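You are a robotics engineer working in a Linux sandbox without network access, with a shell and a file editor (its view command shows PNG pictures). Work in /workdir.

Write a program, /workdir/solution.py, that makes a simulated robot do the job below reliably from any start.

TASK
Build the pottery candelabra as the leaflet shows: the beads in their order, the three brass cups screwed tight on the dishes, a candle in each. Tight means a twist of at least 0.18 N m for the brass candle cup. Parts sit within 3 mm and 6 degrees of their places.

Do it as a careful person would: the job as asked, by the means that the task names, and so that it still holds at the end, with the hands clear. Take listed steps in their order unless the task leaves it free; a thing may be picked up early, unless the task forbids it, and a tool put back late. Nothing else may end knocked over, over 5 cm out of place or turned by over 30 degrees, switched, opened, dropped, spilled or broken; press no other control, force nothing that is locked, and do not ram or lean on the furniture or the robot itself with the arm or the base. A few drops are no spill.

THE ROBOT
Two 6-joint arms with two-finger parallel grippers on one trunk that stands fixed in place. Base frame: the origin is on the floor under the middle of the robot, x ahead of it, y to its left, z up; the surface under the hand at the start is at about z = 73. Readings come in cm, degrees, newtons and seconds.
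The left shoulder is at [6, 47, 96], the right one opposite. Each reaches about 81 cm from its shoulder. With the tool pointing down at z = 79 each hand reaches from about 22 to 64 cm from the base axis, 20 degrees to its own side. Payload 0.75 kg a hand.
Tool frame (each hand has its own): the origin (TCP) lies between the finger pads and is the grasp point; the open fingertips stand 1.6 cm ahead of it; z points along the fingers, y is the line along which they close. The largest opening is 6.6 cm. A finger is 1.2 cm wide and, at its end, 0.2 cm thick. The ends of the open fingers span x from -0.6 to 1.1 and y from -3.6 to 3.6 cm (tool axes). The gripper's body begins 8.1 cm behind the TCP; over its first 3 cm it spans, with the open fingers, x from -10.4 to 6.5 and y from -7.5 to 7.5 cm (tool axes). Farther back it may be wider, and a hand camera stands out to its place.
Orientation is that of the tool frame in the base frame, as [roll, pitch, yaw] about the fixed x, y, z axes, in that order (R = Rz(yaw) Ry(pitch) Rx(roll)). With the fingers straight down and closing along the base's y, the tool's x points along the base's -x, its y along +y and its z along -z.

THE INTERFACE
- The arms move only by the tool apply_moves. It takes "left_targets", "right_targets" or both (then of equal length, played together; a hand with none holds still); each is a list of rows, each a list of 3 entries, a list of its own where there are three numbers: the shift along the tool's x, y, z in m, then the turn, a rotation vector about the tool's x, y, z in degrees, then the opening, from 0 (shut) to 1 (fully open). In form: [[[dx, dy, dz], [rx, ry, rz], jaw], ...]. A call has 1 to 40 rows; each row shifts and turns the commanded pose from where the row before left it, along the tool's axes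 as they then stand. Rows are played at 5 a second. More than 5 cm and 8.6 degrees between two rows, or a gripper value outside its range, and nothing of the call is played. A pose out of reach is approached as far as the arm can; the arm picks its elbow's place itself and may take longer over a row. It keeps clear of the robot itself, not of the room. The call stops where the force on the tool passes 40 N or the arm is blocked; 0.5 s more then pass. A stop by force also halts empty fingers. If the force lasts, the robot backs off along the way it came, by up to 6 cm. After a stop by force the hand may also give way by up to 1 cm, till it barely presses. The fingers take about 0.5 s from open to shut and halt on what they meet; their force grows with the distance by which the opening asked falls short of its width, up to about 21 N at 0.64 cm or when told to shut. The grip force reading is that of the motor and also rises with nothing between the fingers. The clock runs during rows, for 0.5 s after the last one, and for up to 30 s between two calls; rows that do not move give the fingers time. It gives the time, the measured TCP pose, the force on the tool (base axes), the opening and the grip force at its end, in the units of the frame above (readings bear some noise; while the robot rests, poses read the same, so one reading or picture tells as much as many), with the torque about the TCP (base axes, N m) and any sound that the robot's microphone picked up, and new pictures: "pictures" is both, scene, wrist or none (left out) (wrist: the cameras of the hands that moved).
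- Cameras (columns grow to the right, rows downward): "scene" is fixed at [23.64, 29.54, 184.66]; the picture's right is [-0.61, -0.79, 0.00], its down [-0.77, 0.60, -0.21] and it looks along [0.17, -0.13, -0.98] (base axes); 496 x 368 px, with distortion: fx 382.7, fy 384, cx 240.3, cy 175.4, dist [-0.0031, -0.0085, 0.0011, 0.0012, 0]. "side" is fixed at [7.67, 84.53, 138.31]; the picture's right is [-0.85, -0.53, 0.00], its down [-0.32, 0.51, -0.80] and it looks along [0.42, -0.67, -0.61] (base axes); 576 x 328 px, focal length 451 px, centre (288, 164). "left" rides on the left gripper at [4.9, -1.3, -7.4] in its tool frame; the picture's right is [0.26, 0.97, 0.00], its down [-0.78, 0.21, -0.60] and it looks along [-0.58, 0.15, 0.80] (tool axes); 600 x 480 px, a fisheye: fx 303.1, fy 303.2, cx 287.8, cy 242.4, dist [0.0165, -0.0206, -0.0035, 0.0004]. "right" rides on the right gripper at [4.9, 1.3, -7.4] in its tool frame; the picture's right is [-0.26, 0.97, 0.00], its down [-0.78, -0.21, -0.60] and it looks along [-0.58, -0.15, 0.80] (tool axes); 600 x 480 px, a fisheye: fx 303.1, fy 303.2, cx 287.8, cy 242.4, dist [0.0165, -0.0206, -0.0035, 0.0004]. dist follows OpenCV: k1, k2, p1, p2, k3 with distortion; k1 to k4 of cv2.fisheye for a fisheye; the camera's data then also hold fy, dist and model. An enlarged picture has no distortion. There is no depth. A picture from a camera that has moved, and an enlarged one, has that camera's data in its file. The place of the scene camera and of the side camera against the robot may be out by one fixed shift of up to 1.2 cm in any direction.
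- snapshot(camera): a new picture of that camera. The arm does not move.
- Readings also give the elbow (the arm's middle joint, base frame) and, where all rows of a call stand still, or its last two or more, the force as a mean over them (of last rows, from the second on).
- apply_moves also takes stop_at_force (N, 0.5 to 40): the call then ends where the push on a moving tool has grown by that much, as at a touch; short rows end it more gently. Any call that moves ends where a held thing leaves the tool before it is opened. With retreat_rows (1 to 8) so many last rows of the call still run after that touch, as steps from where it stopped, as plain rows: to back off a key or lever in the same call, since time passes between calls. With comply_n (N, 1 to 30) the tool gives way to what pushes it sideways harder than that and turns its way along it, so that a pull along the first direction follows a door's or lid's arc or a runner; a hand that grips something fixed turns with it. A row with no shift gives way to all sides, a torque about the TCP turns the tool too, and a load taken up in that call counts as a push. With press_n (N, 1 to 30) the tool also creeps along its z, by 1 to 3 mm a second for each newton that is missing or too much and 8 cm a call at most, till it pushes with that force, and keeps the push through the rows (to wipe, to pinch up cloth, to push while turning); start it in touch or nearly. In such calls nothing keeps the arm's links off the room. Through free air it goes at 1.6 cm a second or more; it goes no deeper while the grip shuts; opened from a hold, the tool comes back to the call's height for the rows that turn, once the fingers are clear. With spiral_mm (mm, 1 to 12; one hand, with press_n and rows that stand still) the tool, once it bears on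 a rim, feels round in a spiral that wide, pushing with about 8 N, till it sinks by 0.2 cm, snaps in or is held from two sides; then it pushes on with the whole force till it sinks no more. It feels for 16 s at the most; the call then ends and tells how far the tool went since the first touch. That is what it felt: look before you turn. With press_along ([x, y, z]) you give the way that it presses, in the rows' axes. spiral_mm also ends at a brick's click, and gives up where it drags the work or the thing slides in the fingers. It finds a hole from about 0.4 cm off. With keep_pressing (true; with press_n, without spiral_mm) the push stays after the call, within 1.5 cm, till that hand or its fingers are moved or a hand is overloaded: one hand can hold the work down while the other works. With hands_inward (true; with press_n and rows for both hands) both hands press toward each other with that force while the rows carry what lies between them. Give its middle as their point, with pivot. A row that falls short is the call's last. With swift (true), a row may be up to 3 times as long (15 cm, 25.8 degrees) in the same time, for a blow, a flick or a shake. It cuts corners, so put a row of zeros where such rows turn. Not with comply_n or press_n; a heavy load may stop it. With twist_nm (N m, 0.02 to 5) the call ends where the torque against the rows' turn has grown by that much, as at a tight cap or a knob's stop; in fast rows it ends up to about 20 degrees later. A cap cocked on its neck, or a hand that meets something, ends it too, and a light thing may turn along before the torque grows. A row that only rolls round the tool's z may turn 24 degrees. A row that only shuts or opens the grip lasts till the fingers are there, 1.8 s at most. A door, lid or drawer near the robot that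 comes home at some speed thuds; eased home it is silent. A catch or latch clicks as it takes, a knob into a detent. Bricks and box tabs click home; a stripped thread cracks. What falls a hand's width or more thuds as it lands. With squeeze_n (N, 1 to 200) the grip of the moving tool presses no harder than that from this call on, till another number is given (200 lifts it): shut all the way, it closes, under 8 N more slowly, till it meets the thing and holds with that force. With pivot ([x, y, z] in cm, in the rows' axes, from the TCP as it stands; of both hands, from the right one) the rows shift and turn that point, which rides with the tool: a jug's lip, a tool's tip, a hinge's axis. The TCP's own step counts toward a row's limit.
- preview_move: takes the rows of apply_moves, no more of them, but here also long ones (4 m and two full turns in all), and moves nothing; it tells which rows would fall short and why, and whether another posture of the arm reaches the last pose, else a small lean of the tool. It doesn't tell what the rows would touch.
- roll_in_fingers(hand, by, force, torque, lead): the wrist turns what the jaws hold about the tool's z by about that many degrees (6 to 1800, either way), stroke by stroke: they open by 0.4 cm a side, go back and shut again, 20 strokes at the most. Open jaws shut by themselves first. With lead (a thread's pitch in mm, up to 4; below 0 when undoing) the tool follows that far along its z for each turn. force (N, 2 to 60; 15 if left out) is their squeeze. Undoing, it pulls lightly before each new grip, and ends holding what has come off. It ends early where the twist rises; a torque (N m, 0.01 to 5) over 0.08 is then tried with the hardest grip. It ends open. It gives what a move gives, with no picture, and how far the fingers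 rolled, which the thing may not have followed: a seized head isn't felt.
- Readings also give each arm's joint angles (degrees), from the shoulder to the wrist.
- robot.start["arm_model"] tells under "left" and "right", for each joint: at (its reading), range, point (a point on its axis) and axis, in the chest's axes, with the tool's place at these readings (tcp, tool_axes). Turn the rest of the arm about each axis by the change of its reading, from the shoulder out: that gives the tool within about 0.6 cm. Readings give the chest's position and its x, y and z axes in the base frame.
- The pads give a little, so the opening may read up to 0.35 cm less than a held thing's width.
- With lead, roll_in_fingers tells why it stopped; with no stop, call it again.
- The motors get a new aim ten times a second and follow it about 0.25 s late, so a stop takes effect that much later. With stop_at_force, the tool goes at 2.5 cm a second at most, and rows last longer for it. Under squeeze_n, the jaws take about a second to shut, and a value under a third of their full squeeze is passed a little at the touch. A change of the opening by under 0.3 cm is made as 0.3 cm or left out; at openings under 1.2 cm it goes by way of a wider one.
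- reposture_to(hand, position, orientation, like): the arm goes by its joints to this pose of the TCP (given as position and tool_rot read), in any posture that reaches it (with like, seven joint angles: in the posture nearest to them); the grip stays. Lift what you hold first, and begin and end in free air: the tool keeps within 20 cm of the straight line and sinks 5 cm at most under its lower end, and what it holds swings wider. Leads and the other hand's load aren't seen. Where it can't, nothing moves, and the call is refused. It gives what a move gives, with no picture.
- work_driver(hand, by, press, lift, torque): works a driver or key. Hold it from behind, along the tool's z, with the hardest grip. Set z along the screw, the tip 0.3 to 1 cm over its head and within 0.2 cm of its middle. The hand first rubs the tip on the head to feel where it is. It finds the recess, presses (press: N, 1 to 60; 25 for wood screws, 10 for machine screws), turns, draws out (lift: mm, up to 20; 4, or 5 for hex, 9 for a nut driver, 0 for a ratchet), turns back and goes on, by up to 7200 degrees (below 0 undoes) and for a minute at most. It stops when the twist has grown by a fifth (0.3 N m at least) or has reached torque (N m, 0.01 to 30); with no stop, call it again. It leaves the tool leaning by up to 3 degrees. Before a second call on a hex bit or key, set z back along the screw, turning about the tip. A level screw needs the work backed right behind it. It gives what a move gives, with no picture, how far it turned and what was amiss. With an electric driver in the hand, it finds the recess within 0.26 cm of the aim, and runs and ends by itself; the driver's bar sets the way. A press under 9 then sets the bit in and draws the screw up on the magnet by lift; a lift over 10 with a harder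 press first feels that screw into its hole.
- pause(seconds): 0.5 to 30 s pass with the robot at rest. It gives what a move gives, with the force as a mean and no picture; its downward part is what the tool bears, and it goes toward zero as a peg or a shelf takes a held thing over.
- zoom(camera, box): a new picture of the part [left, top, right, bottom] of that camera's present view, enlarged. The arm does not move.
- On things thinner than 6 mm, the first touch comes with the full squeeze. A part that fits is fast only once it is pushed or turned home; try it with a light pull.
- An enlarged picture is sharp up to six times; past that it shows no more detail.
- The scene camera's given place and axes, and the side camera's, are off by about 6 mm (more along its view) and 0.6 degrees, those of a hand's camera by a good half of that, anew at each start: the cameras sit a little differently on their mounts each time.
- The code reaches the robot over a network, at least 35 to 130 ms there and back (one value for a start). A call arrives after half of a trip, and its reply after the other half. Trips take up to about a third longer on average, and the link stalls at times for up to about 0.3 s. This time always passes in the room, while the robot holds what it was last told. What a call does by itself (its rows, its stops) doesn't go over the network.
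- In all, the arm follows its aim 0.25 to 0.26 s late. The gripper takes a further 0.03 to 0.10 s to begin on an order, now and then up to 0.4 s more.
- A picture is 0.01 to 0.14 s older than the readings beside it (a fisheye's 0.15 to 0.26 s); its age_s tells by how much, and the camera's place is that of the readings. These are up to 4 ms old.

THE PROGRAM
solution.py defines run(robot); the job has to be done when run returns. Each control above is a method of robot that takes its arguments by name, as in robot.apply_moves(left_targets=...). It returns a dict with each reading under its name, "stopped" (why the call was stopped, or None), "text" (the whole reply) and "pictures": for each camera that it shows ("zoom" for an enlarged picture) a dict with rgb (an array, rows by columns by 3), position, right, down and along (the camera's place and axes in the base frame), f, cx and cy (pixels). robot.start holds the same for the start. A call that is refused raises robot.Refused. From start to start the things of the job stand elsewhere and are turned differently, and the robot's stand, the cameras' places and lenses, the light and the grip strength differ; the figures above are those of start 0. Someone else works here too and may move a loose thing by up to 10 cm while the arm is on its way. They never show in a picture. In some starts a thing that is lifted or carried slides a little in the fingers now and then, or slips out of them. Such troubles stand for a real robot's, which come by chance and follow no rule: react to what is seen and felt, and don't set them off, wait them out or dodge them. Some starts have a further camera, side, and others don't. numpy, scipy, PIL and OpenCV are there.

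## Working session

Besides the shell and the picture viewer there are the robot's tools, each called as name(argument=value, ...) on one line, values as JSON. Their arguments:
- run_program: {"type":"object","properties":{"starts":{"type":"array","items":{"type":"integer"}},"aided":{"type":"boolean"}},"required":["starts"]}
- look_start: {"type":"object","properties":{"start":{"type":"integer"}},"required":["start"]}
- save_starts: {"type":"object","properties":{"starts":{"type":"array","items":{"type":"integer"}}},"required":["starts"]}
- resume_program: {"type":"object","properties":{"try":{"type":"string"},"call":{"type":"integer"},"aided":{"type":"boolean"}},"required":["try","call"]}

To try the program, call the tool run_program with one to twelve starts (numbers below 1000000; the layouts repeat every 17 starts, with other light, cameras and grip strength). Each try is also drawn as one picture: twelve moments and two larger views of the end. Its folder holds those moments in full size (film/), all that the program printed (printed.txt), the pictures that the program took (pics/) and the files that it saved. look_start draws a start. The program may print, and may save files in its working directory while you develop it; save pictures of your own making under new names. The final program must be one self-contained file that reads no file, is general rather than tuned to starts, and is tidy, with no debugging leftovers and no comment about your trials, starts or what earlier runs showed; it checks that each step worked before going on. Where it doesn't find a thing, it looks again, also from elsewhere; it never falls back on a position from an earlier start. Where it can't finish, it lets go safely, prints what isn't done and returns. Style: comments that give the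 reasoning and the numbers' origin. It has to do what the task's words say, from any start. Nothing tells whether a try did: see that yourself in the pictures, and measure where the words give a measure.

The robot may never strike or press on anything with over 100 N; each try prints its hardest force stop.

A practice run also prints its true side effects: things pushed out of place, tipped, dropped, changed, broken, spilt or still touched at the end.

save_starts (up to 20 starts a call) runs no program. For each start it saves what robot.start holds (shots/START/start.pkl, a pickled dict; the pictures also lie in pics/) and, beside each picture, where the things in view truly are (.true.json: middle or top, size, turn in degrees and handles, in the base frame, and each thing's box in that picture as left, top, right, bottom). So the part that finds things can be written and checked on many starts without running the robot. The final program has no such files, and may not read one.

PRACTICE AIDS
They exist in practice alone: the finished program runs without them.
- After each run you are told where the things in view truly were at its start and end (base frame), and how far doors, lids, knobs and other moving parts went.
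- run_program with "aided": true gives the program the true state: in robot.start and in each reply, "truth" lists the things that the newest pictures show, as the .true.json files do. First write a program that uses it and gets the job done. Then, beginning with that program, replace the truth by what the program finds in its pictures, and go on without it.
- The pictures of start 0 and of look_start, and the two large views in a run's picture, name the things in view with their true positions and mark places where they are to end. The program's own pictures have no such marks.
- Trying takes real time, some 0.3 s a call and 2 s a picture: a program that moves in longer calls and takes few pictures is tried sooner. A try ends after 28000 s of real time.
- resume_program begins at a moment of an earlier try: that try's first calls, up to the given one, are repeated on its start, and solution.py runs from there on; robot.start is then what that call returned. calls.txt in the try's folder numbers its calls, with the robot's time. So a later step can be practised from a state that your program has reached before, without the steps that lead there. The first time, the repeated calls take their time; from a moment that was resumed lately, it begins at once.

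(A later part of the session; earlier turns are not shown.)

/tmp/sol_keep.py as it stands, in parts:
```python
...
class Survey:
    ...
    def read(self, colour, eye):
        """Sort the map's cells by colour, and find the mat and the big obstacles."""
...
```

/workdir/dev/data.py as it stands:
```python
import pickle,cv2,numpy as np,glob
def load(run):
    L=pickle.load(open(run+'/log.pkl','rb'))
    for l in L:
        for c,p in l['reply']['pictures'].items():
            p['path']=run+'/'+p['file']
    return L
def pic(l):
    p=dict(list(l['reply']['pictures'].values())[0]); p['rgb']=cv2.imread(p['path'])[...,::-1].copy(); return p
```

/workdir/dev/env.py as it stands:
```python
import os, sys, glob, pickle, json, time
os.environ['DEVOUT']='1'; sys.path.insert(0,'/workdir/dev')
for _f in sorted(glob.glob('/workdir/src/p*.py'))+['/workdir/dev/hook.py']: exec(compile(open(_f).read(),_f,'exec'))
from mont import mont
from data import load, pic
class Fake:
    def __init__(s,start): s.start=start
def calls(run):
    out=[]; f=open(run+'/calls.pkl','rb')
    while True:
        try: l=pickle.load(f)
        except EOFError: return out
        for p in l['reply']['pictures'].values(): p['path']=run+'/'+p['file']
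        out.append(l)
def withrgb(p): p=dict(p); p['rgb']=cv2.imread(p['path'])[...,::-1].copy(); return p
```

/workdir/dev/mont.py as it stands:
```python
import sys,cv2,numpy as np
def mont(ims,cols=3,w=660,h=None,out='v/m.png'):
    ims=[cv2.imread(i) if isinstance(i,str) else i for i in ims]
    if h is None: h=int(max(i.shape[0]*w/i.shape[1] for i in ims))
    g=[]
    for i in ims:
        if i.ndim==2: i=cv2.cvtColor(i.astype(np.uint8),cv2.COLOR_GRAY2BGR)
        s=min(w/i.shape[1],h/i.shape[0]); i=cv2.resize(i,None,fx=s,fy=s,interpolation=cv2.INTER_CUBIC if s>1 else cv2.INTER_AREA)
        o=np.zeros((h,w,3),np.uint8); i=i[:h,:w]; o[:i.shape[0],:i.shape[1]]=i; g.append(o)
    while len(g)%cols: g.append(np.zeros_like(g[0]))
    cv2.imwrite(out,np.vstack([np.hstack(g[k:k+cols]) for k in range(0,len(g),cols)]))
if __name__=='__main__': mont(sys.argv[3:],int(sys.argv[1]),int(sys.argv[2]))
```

```bash
cd /workdir; for s in 0 2 26; do echo; grep -v "  follow\|settle" runs/021_start$s/debug.txt | cut -c1-200; done; grep -A12 "E left 30" runs/021_start26/debug.txt | head -5; awk '/A left 30/{c++} c==1' runs/021_start26/debug.txt | head -24 | cut -c1-170
```

```text
[7 10s] A left 30 q5 33 [0.06] [-0.27] tilt 0.3
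[16 18s] E left 30 q5 32 [0.11 0.07 0.01 0.04 0.07 0.09] [ 0.92  0.63  0.39  0.21 -0.01 -0.35] tilt 1.0
[25 27s] F left 30 q5 32 [0.08 0.13 0.08 0.03 0.05 0.09] [ 0.99  0.67  0.56  0.3  -0.07 -0.38] tilt 0.2
[30 33s] A left 0 q5 86 [0.09] [-0.31] tilt 0.4
[39 42s] E left 0 q5 88 [0.05 0.13 0.13 0.07 0.01 0.04] [ 0.85  0.61  0.56  0.41 -0.11 -0.37] tilt 0.5
[51 53s] F left 0 q5 89 [0.08 0.09 0.03 0.04 0.09 0.09 0.08 0.05 0.05] [ 0.71  0.6   0.06 -0.1  -0.12 -0.13 -0.14 -0.29 -0.31] tilt 0.8
[56 59s] A left 50 q5 8 [0.09] [-0.09] tilt 0.3
[65 68s] E left 50 q5 8 [0.11 0.06 0.03 0.03 0.14 0.17] [ 0.93  0.7   0.48  0.29  0.06 -0.31] tilt 0.6
[77 79s] F left 50 q5 6 [0.07 0.23 0.1  0.13 0.07 0.15 0.21 0.18 0.25] [ 1.02  0.81  0.39  0.12  0.18 -0.04 -0.17 -0.3  -0.46] tilt 1.1
[82 85s] A left 20 q5 46 [0.1] [-0.26] tilt 0.3
[91 93s] E left 20 q5 46 [0.07 0.06 0.01 0.01 0.06 0.04] [ 0.99  0.7   0.42  0.13 -0.07 -0.32] tilt 0.4
[101 103s] F left 20 q5 46 [0.05 0.05 0.05 0.06 0.07 0.08 0.06] [ 1.    0.63  0.47  0.22 -0.01 -0.29 -0.53] tilt 0.4
[107 109s] A left 30 q5 32 [0.07] [-0.07] tilt 0.6
[117 119s] E left 30 q5 32 [0.08 0.06 0.07 0.04 0.07 0.09 0.08] [ 0.97  0.76  0.53  0.33  0.04 -0.23 -0.53] tilt 0.8
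[127 128s] F left 30 q5 31 [0.1  0.19 0.05 0.04 0.04 0.12 0.09] [ 0.86  0.63  0.31 -0.01 -0.15 -0.26 -0.4 ] tilt 0.8
[134 136s] A left 0 q5 86 [0.16] [-0.62] tilt 0.3
[144 146s] E left 0 q5 87 [0.12 0.07 0.09 0.08 0.11 0.05 0.06] [ 0.88  0.34  0.12 -0.13 -0.21 -0.26 -0.42] tilt 0.7
[153 154s] F left 0 q5 86 [0.1  0.13 0.16 0.06 0.07 0.02] [ 0.86  0.79  0.51  0.15 -0.15 -0.33] tilt 0.4
[163 168s] A right 30 q5 33 [1.02] [1.84] tilt 4.3
[178 181s] E right 30 q5 38 [0.38 0.31 0.16 0.11 0.08 0.06 0.1  0.1  0.21 0.14 0.13 0.13] [2.72 2.68 2.6  2.48 2.44 2.41 2.38 2.37 2.34 2.29 2.25 2.22] tilt 1.4
[193 195s] F right 30 q5 38 [0.58 0.32 0.08 0.05 0.06 0.09 0.1  0.13 0.19 0.22 0.19 0.1 ] [2.68 2.59 2.41 2.34 2.3  2.27 2.25 2.23 2.21 2.2  2.15 2.12] tilt 1.5
[202 208s] A right 0 q5 76 [5.51] [4.11] tilt 3.9
[217 223s] E right 0 q5 85 [5.9  5.91 5.91 5.98 6.08 5.99 5.99 6.01 6.16 6.17 6.29 6.3 ] [6.84 7.44 7.46 7.46 7.42 7.56 7.59 7.6  7.59 7.61 7.56 7.53] tilt 5.3
[232 239s] F right 0 q5 91 [6.06 6.04 5.95 5.95 5.94 5.93 5.91 5.95 5.94 5.93 5.9  5.91] [6.87 7.17 7.25 7.28 7.31 7.33 7.36 7.35 7.37 7.39 7.46 7.48] tilt 4.9
[241 255s] A right 20 q5 68 [10.78] [3.33] tilt 12.2
[256 270s] E right 20 q5 57 [6.59 6.89 7.08 7.08 6.96 6.77 6.61 6.58 6.62 6.81 6.77 6.66] [4.02 4.07 4.13 4.53 5.16 5.89 6.4  6.81 7.26 7.57 8.09 8.65] tilt 43.5
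[257 273s] stopped stopped in row 9 (right hand): the arm was blocked (hand on the other arm); the commanded pose is now the measured one

[7 10s] A left 30 q5 33 [0.08] [-0.17] tilt 0.4
[17 20s] E left 30 q5 33 [0.13 0.03 0.02 0.04 0.04 0.08 0.08] [ 1.04  0.75  0.57  0.31  0.   -0.3  -0.61] tilt 0.5
[26 28s] F left 30 q5 33 [0.04 0.05 0.06 0.08 0.09 0.05] [ 0.86  0.55  0.37  0.12 -0.08 -0.32] tilt 0.3
[32 36s] A left 0 q5 87 [0.05] [-0.12] tilt 0.6
[41 45s] E left 0 q5 87 [0.08 0.17 0.11 0.07 0.06 0.16] [ 1.19  1.09  0.91  0.31  0.18 -0.54] tilt 0.4
[51 55s] F left 0 q5 86 [0.02 0.04 0.18 0.05 0.07 0.03 0.04] [ 1.22  0.87  0.31  0.32 -0.13 -0.28 -0.43] tilt 0.6
[57 63s] A left 50 q5 7 [0.07] [-0.02] tilt 0.3
[67 72s] E left 50 q5 8 [0.11 0.08 0.08 0.08 0.04 0.01 0.05] [ 1.05  0.74  0.49  0.2   0.05 -0.19 -0.34] tilt 2.3
[76 81s] F left 50 q5 7 [0.02 0.07 0.18 0.06 0.16 0.25] [ 0.77  0.51  0.26  0.09 -0.08 -0.32] tilt 0.3
[81 88s] A left 20 q5 46 [0.04] [-0.22] tilt 0.3
[90 97s] E left 20 q5 47 [0.11 0.02 0.03 0.06 0.04 0.07] [ 0.95  0.67  0.43  0.17 -0.07 -0.45] tilt 0.8
[99 106s] F left 20 q5 46 [0.04 0.02 0.05 0.18 0.15 0.19] [ 0.94  0.69  0.45  0.2  -0.05 -0.31] tilt 0.4
[104 112s] A left 30 q5 32 [0.07] [-0.29] tilt 0.3
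[113 120s] E left 30 q5 32 [0.08 0.14 0.13 0.05 0.06 0.18] [ 0.92  0.63  0.33  0.2  -0.11 -0.38] tilt 0.8
[123 130s] F left 30 q5 32 [0.06 0.06 0.09 0.04 0.   0.07 0.08] [ 0.99  0.65  0.27  0.11 -0.05 -0.19 -0.41] tilt 0.6
[128 137s] A left 0 q5 86 [0.08] [-0.43] tilt 0.1
[139 148s] E left 0 q5 87 [0.05 0.08 0.01 0.06 0.06 0.05 0.07 0.03] [ 0.82  0.49  0.1   0.07 -0.02 -0.07 -0.21 -0.33] tilt 0.3
[147 156s] F left 0 q5 86 [0.23 0.19 0.12 0.04 0.16] [ 0.44  0.32  0.1  -0.28 -0.92] tilt 0.7
[157 169s] A right 30 q5 34 [0.75] [1.47] tilt 3.1
[172 183s] E right 30 q5 37 [0.45 0.15 0.11 0.22 0.14 0.11 0.13 0.16 0.17 0.05 0.02 0.13] [2.42 2.24 2.22 2.19 2.11 2.03 1.99 1.96 1.84 1.75 1.72 1.68] tilt 1.4
[187 197s] F right 30 q5 38 [0.44 0.31 0.21 0.22 0.18 0.12 0.12 0.14 0.13 0.16 0.16 0.11] [2.35 2.28 2.2  2.13 2.07 1.97 1.92 1.9  1.85 1.78 1.74 1.75] tilt 1.9
[196 212s] A right 0 q5 13 [4.87] [-0.09] tilt 44.9
[211 236s] E right 0 q5 125 [ 3.05  3.1   3.13  3.2   3.23  3.44  4.35  8.51  8.96 20.32 13.55 27.65] [ 3.93  3.53  3.64  4.21  5.45  7.24 11.09 22.7   7.51 27.68  6.51 28.3 ] tilt 168.0

[7 10s] A left 30 q5 32 [0.19] [-0.33] tilt 0.1
[16 19s] E left 30 q5 33 [0.16 0.05 0.02 0.03 0.08 0.15] [ 0.97  0.57  0.36  0.19 -0.09 -0.42] tilt 1.1
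[25 28s] F left 30 q5 33 [0.31 0.06 0.07 0.04 0.17 0.18] [ 0.99  0.66  0.49  0.21 -0.09 -0.47] tilt 0.5
[31 36s] A left 0 q5 87 [0.1] [-0.12] tilt 0.4
[40 45s] E left 0 q5 88 [0.13 0.06 0.04 0.04 0.05 0.06] [ 0.94  0.54  0.32  0.1  -0.14 -0.43] tilt 0.4
[51 56s] F left 0 q5 87 [0.02 0.08 0.03 0.01 0.01 0.07 0.09 0.08] [ 1.01  0.65  0.53  0.34  0.13 -0.02 -0.28 -0.56] tilt 0.2
[57 63s] A left 50 q5 7 [0.1] [-0.16] tilt 0.5
[67 73s] E left 50 q5 6 [0.06 0.03 0.05 0.07 0.06 0.04 0.08] [ 1.02  0.7   0.39  0.22  0.1  -0.11 -0.34] tilt 3.3
[80 86s] F left 50 q5 7 [0.08 0.09 0.22 0.13 0.1  0.11 0.17 0.19 0.19 0.16] [ 0.94  0.56  0.28  0.11  0.03 -0.    0.01 -0.16 -0.28 -0.41] tilt 0.8
[85 92s] A left 20 q5 46 [0.2] [-0.39] tilt 0.2
[94 102s] E left 20 q5 45 [0.   0.03 0.09 0.05 0.09 0.08] [ 0.91  0.66  0.41  0.28 -0.1  -0.4 ] tilt 0.4
[104 111s] F left 20 q5 46 [0.06 0.08 0.1  0.1  0.09 0.05 0.08] [ 1.09  0.6   0.61  0.34  0.05 -0.26 -0.53] tilt 0.5
[113 122s] A left 30 q5 31 [0.07] [-0.07] tilt 0.6
[123 132s] E left 30 q5 32 [0.1  0.09 0.09 0.04 0.05 0.12 0.16] [ 1.13  0.81  0.54  0.27  0.1  -0.15 -0.37] tilt 0.3
[133 142s] F left 30 q5 32 [0.22 0.08 0.19 0.1  0.06 0.04 0.06] [ 0.87  0.58  0.3   0.16  0.06 -0.12 -0.33] tilt 0.3
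[139 149s] A left 0 q5 86 [0.11] [-0.32] tilt 0.5
[148 158s] E left 0 q5 86 [0.02 0.03 0.03 0.01 0.06 0.08] [ 1.07  0.81  0.44  0.1  -0.26 -0.55] tilt 0.3
[158 168s] F left 0 q5 86 [0.23 0.1  0.11 0.07 0.09 0.08 0.04] [ 1.16  0.97  0.75  0.57 -0.02 -0.28 -0.42] tilt 0.1
[168 183s] A right 30 q5 34 [1.39] [2.04] tilt 4.6
[183 197s] E right 30 q5 37 [0.53 0.17 0.09 0.08 0.15 0.22 0.09 0.03 0.03 0.15 0.1  0.07] [3.18 3.02 2.98 2.95 2.91 2.88 2.8  2.77 2.74 2.7  2.68 2.65] tilt 3.1
[198 212s] F right 30 q5 38 [1.02 0.91 0.8  0.78 0.68 0.65 0.63 0.56 0.52 0.52 0.39 0.39] [3.1  3.02 2.98 2.92 2.9  2.86 2.84 2.77 2.74 2.72 2.72 2.7 ] tilt 3.5
[207 226s] A right 0 q5 62 [3.18] [3.46] tilt 13.8
[222 241s] E right 0 q5 83 [6.18 6.19 6.22 6.23 6.37 6.37 6.4  6.44 6.39 6.45 6.45 6.49] [7.39 7.41 7.39 7.42 7.41 7.36 7.38 7.37 7.34 7.33 7.36 7.43] tilt 4.6
[237 258s] F right 0 q5 93 [8.62 8.67 8.65 8.64 8.66 8.64 8.64 8.61 8.6  8.59 8.6  8.59] [7.1  7.53 7.66 7.69 7.72 7.74 7.76 7.77 7.79 7.81 7.85 7.87] tilt 7.2
[246 274s] A right 20 q5 76 [17.82] [1.63] tilt 24.9
[261 291s] E right 20 q5 63 [9.43 9.21 8.9  8.72 8.64 8.69 8.88 8.85 8.88 8.85 8.98 9.06] [2.91 4.35 4.89 5.25 5.42 5.6  5.7  5.83 5.91 5.98 6.03 6.07] tilt 26.8
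[276 308s] F right 20 q5 63 [9.42 9.67 9.72 9.64 9.43 9.41 9.41 9.39 9.38 9.38 9.37 9.36] [1.81 2.35 2.91 3.23 4.3  4.53 4.56 4.6  4.63 4.67 4.71 4.76] tilt 7.4
[285 328s] A right 30 q5 53 [18.35] [-0.01] tilt 18.4
[300 346s] E right 30 q5 49 [9.43 9.27 9.12 8.98 9.03 9.07 9.31 9.24 9.21 9.25 9.36 9.32] [2.99 4.24 5.11 5.45 5.49 5.64 5.72 5.74 5.73 5.73 5.67 5.65] tilt 12.4
[315 362s] F right 30 q5 62 [8.98 8.88 8.65 8.64 8.65 8.54 8.54 8.64 8.59 8.68 8.71 8.66] [2.91 4.65 5.43 5.81 6.07 6.36 6.78 7.01 7.26 7.58 7.77 7.99] tilt 12.2
[325 374s] A right 0 q5 122 [20.49] [12.11] tilt 40.3
[340 387s] E right 0 q5 126 [20.2  20.23 20.48 20.46 20.53 20.94 20.8  20.96 21.09 21.22 21.22 21.22] [14.15 14.19 14.12 14.03 14.05 14.09 14.12 14.26 14.43 14.5  14.49 14.52] tilt 38.5
[355 400s] F right 0 q5 125 [21.34 21.31 21.22 21.14 21.12 21.03 21.05 21.04 21.03 21.04 21.05 21.03] [14.94 15.01 15.04 15.1  15.23 15.25 15.28 15.29 15.31 15.32 15.35 15.35] tilt 39.2
[16 19s] E left 30 q5 33 [0.16 0.05 0.02 0.03 0.08 0.15] [ 0.97  0.57  0.36  0.19 -0.09 -0.42] tilt 1.1
[17 21s]   follow left 4 miss [-0.09 -0.05  0.27  0.42 -0.43 -0.4 ] xyz [-0.    0.02  0.06] F [-0.3, -0.1, -1.7] 
[18 22s]   follow left 4 miss [ 0.52  0.13 -0.4  -0.39  0.18  0.53] xyz [ 0.17  0.31 -0.11] F [-0.9, 2.2, -0.2] 
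[19 23s]   follow left 2 miss [-0.34  0.11  0.04  0.14  0.3  -0.51] xyz [-0.1  -0.22  0.16] F [-0.5, 0.0, 0.9] 
[20 24s]   follow left 1 miss [-0.37  0.05 -0.23  0.02  0.28 -0.08] xyz [-0.23 -0.14 -0.06] F [-0.3, -0.1, 0.8] 
[7 10s] A left 30 q5 32 [0.19] [-0.33] tilt 0.1
[8 12s]   follow left 4 miss [-0.39  0.27 -0.61  0.42  0.06 -0.06] xyz [-0.35  0.09 -0.22] F [-1.0, -1.1, -1.7] 
[9 13s]   follow left 4 miss [ 0.26 -0.09  0.08  0.23 -0.04 -0.21] xyz [ 0.21  0.14 -0.03] F [-2.6, 2.1, -0.5] 
[10 14s]   follow left 2 miss [-0.12  0.19 -0.23 -0.35  0.39  0.19] xyz [-0.1  -0.09  0.08] F [0.4, 0.1, 0.9] 
[11 15s]   follow left 1 miss [-0.03 -0.32  0.36  0.02 -0.12  0.1 ] xyz [ 0.08 -0.13 -0.04] F [0.0, -0.2, 1.9] 
[12 16s]   follow left 1 miss [ 0.03 -0.07 -0.12 -0.26  0.24  0.27] xyz [-0.   -0.02 -0.08] F [0.6, -1.0, 1.9] 
[13 16s]   follow left 1 miss [-0.    0.    0.18  0.07 -0.27 -0.01] xyz [ 0.   -0.01  0.07] F [0.9, -0.6, 1.2] 
[14 17s]   follow left 1 miss [-0.04  0.08  0.07  0.02 -0.1  -0.11] xyz [-0.02 -0.02  0.09] F [-0.2, -0.7, 1.5] 
[15 18s]   follow left 1 miss [-0.02 -0.09  0.   -0.05  0.24 -0.08] xyz [ 0.04 -0.06 -0.03] F [0.0, 0.3, 0.7] touch
[16 19s]   follow left 1 miss [ 0.03 -0.2   0.09 -0.36  0.24  0.23] xyz [ 0.06 -0.11 -0.05] F [0.9, -0.4, 1.1] touch
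[16 19s] E left 30 q5 33 [0.16 0.05 0.02 0.03 0.08 0.15] [ 0.97  0.57  0.36  0.19 -0.09 -0.42] tilt 1.1
[17 21s]   follow left 4 miss [-0.09 -0.05  0.27  0.42 -0.43 -0.4 ] xyz [-0.    0.02  0.06] F [-0.3, -0.1, -1.7] 
[18 22s]   follow left 4 miss [ 0.52  0.13 -0.4  -0.39  0.18  0.53] xyz [ 0.17  0.31 -0.11] F [-0.9, 2.2, -0.2] 
[19 23s]   follow left 2 miss [-0.34  0.11  0.04  0.14  0.3  -0.51] xyz [-0.1  -0.22  0.16] F [-0.5, 0.0, 0.9] 
[20 24s]   follow left 1 miss [-0.37  0.05 -0.23  0.02  0.28 -0.08] xyz [-0.23 -0.14 -0.06] F [-0.3, -0.1, 0.8] 
[21 25s]   follow left 1 miss [-0.02 -0.17  0.17  0.13 -0.31 -0.02] xyz [-0.01  0.   -0.08] F [-1.2, -0.3, 1.8] 
[22 26s]   follow left 1 miss [ 0.   -0.09  0.28  0.09 -0.24 -0.15] xyz [ 0.05 -0.05  0.07] F [-0.1, -1.2, 1.1] 
[23 26s]   follow left 1 miss [-0.01  0.11 -0.2   0.12  0.29 -0.27] xyz [0.01 0.04 0.  ] F [0.1, 0.2, 2.1] 
[24 27s]   follow left 1 miss [ 0.16 -0.23  0.16 -0.19  0.13  0.29] xyz [ 0.16 -0.03 -0.05] F [0.4, -1.0, 0.7] touch
[25 28s]   follow left 1 miss [ 0.07 -0.23  0.18  0.21  0.08  0.01] xyz [ 0.15 -0.02 -0.06] F [0.8, 0.0, 0.4] touch
[25 28s] F left 30 q5 33 [0.31 0.06 0.07 0.04 0.17 0.18] [ 0.99  0.66  0.49  0.21 -0.09 -0.47] tilt 0.5
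[26 30s]   follow left 7 miss [ 0.41 -0.6   0.69 -0.17 -0.41  0.54] xyz [ 0.31  0.1  -0.17] F [-2.9, 4.1, -1.6] 
[27 32s]   follow left 4 miss [-0.03  0.95 -1.64 -0.1   0.79  0.01] xyz [-0.21  0.18  0.03] F [-0.4, 2.1, -0.4] 
[28 33s]   follow left 2 miss [-0.03 -0.46  0.84  0.11 -0.58  0.01] xyz [ 0.05 -0.06  0.01] F [0.7, 0.0, 0.4] 
```

```bash
cd /workdir && awk '/^\[205 /,/^\[214 /' runs/020_start2/debug.txt | cut -c1-200; cat runs/017_start2/debug.txt runs/017_start26/debug.txt | grep "at grasp" | sed 's/.*grasp//' | tr '\n' ' '; echo; cat runs/017_start2/debug.txt runs/017_start26/debug.txt | grep "settle" | awk '{print $4}' | sort | uniq -c; python - <<'E'
exec(open('dev/env.py').read())
for i,c in enumerate(calls('runs/020_start2')):
    if 206<=i<=213: print(i,c['reply']['left_joint angles'], c['reply']['left_position'], c['reply']['text'][-200:].split('\n')[-1][:150])
E
```

```text
[205 1221s]   follow left 8 miss [-0.2   0.23 -0.65  0.28  0.23 -0.43] xyz [-0.19  0.13 -0.14] F [1.5, -0.7, -2.8] 
[205 1221s] checkpoint
[205 1221s] grasp left candle [69.54 10.   77.24] cost -7.1 lean 50 [30.2  64.17 47.03  0.   18.8  -0.  ]
[206 1224s]   follow left 11 miss [ 0.46  0.69 -1.73  2.88  0.71 -2.53] xyz [-0.02  0.94 -0.26] F [-3.3, 2.3, 0.9] 
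[206 1224s] locate candle 0.81 len 22 [68.56  9.2  77.19] [-0.98 -0.8  -0.04] axis [ 0.01 -0.    1.  ] [0.81 0.54 0.51 0.5  0.47 0.46]
[206 1224s] grasp left candle [68.56  9.2  77.19] cost -6.7 lean 52 [ 28.25  63.39  49.65  32.76  18.94 -39.33]
[207 1227s]   follow left 5 miss [-0.05 -0.05 -1.44 -4.9   0.72  4.57] xyz [-0.46 -0.04 -0.71] F [-5.1, 2.1, 1.0] 
[207 1227s] near 0.73 [ 0.05  0.04 -0.1 ]
[208 1228s]   follow left 1 miss [ 0.05  0.03 -0.58 -2.78  0.91  2.09] xyz [ 0.05  0.11 -0.09] F [1.1, -0.3, 0.7] 
[209 1229s]   follow left 1 miss [-0.06  0.04 -0.87 -2.5   0.75  2.05] xyz [-0.17  0.09 -0.35] F [1.4, -0.4, 0.7] 
[210 1230s]   follow left 1 miss [ 0.08 -0.06 -0.68 -4.17  0.62  3.72] xyz [-0.05  0.15 -0.29] F [1.6, -0.1, -1.0] 
[211 1231s]   follow left 1 miss [ 0.   -0.   -0.49 -5.49  0.55  4.84] xyz [-0.02 -0.   -0.06] F [1.5, 0.1, -0.3] 
[211 1231s] settle 4 0.08
[212 1232s]   follow left 3 miss [-0.25  0.23 -1.92 -2.78  1.17  1.77] xyz [-0.54  0.14 -0.82] F [-3.2, 0.7, 2.2] touch
[212 1232s] at grasp [-0.99  0.21 -0.03]
[213 1234s]   follow left 0 miss [ 0.03 -0.15  0.23 -2.38 -0.45  2.36] xyz [-0.04 -0.17  0.01] F [-2.9, 1.8, 2.0] touch
[213 1234s] gap 1.89 23.1
[214 1236s]   follow left 4 miss [ 0.06 -0.06 -1.23 -1.84  0.67  1.14] xyz [-0.28  0.28 -0.79] F [5.2, -2.1, -3.7] 
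 [ 0.06 -0.01  0.04]  [ 0.01 -0.1   0.1 ]  [-0.05 -0.06  0.01]  [-0.2   0.02 -0.01]  [ 0.16 -0.07  0.04]  [-0.06  0.05  0.02]  [-0.05 -0.01  0.14]  [-0.07  0.04  0.08]  [-0.01 -0.01 -0.02]  [-0.04  0.1   0.17]  [ 0.14 -0.02  0.09]  [-0.17  0.09  0.01]  [ 0.07 -0.    0.27]  [-0.13 -0.02 -0.11]  [-0.18  0.08 -0.15]  [-0.07 -0.03  0.03]  [0.1  0.01 0.14]  [-0.19 -0.12  0.03]  [-0.23  0.01  0.09]  [0.04 0.03 0.09]  [-0.04 -0.1   0.02]  [-0.1  -0.12  0.04]  [-0.05 -0.16 -0.01]  [ 0.1  -0.17  0.02]  [ 0.08  0.07 -0.09]  [0.02 0.04 0.08]  [-0.12  0.03  0.16]  [-0.27  0.17  0.21]  [ 0.05 -0.13  0.03]  [-0.05 -0.09 -0.01]  [-0.16  0.03  0.07]  [ 0.03 -0.05  0.1 ]  [-0.12  0.04 -0.02] 
     37 0
     24 1
     10 2
      5 3
      6 4
206 [29.0, 47.7, 0.0, 67.1, -0.8, 15.9, 0.6] [65.96, 13.78, 86.16] chest axes: [[1.0, 0.0, 0.0], [0.0, 1.0, 0.0], [0.0, 0.0, 1.0]]
207 [27.2, 56.8, 0.0, 60.9, 47.6, 16.4, -54.3] [66.52, 11.27, 81.23] chest axes: [[1.0, 0.0, 0.0], [0.0, 1.0, 0.0], [0.0, 0.0, 1.0]]
208 [27.2, 56.8, 0.0, 61.1, 50.5, 14.2, -56.3] [67.01, 11.44, 81.53] chest axes: [[1.0, 0.0, 0.0], [0.0, 1.0, 0.0], [0.0, 0.0, 1.0]]
209 [27.4, 56.8, 0.0, 61.8, 52.4, 13.1, -57.7] [66.88, 11.43, 81.28] chest axes: [[1.0, 0.0, 0.0], [0.0, 1.0, 0.0], [0.0, 0.0, 1.0]]
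210 [27.5, 56.8, 0.0, 62.5, 57.2, 11.6, -61.9] [66.99, 11.45, 81.24] chest axes: [[1.0, 0.0, 0.0], [0.0, 1.0, 0.0], [0.0, 0.0, 1.0]]
211 [27.8, 56.8, 0.0, 62.9, 62.8, 10.3, -66.7] [67.07, 11.27, 81.4] chest axes: [[1.0, 0.0, 0.0], [0.0, 1.0, 0.0], [0.0, 0.0, 1.0]]
212 [28.3, 61.8, 0.0, 56.5, 51.1, 10.9, -53.7] [67.84, 10.36, 79.38] chest axes: [[1.0, 0.0, 0.0], [0.0, 1.0, 0.0], [0.0, 0.0, 1.0]]
213 [28.3, 61.9, 0.0, 56.3, 53.1, 11.3, -55.7] [67.8, 10.18, 79.41] chest axes: [[1.0, 0.0, 0.0], [0.0, 1.0, 0.0], [0.0, 0.0, 1.0]]
```

```bash
cd /workdir && python - <<'E'
exec(open('dev/env.py').read())
C=calls('runs/020_start2')
for i in (32,40,50,57): print(i, C[i]['reply']['left_moment'], C[i]['reply']['stopped'])
a=cv2.imread('runs/017_start26/ov_0284_locate.jpg'); b=cv2.imread('runs/017_start26/im_0284_left.png')
c=cv2.imread('runs/017_start26/ov_0297_locate.jpg'); d=cv2.imread('runs/017_start26/im_0297_left.png')
f=lambda im: cv2.resize(im[120:340,170:410],None,fx=2,fy=2,interpolation=cv2.INTER_CUBIC)
cv2.imwrite('v/m.png',np.vstack([np.hstack([f(b),f(a)]),np.hstack([f(d),f(c)])]))
E
```

```text
32 [0.05, 0.01, -0.2] stopped in row 14 (left hand): the torque grew by the amount asked; the commanded pose is now the measured one
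40 [-0.04, 0.04, -0.15] stopped in row 11 (left hand): the torque grew by the amount asked; the commanded pose is now the measured one
50 [0.03, -0.04, -0.19] stopped in row 11 (left hand): the torque grew by the amount asked; the commanded pose is now the measured one
57 [-0.04, -0.05, 0.26] None
```

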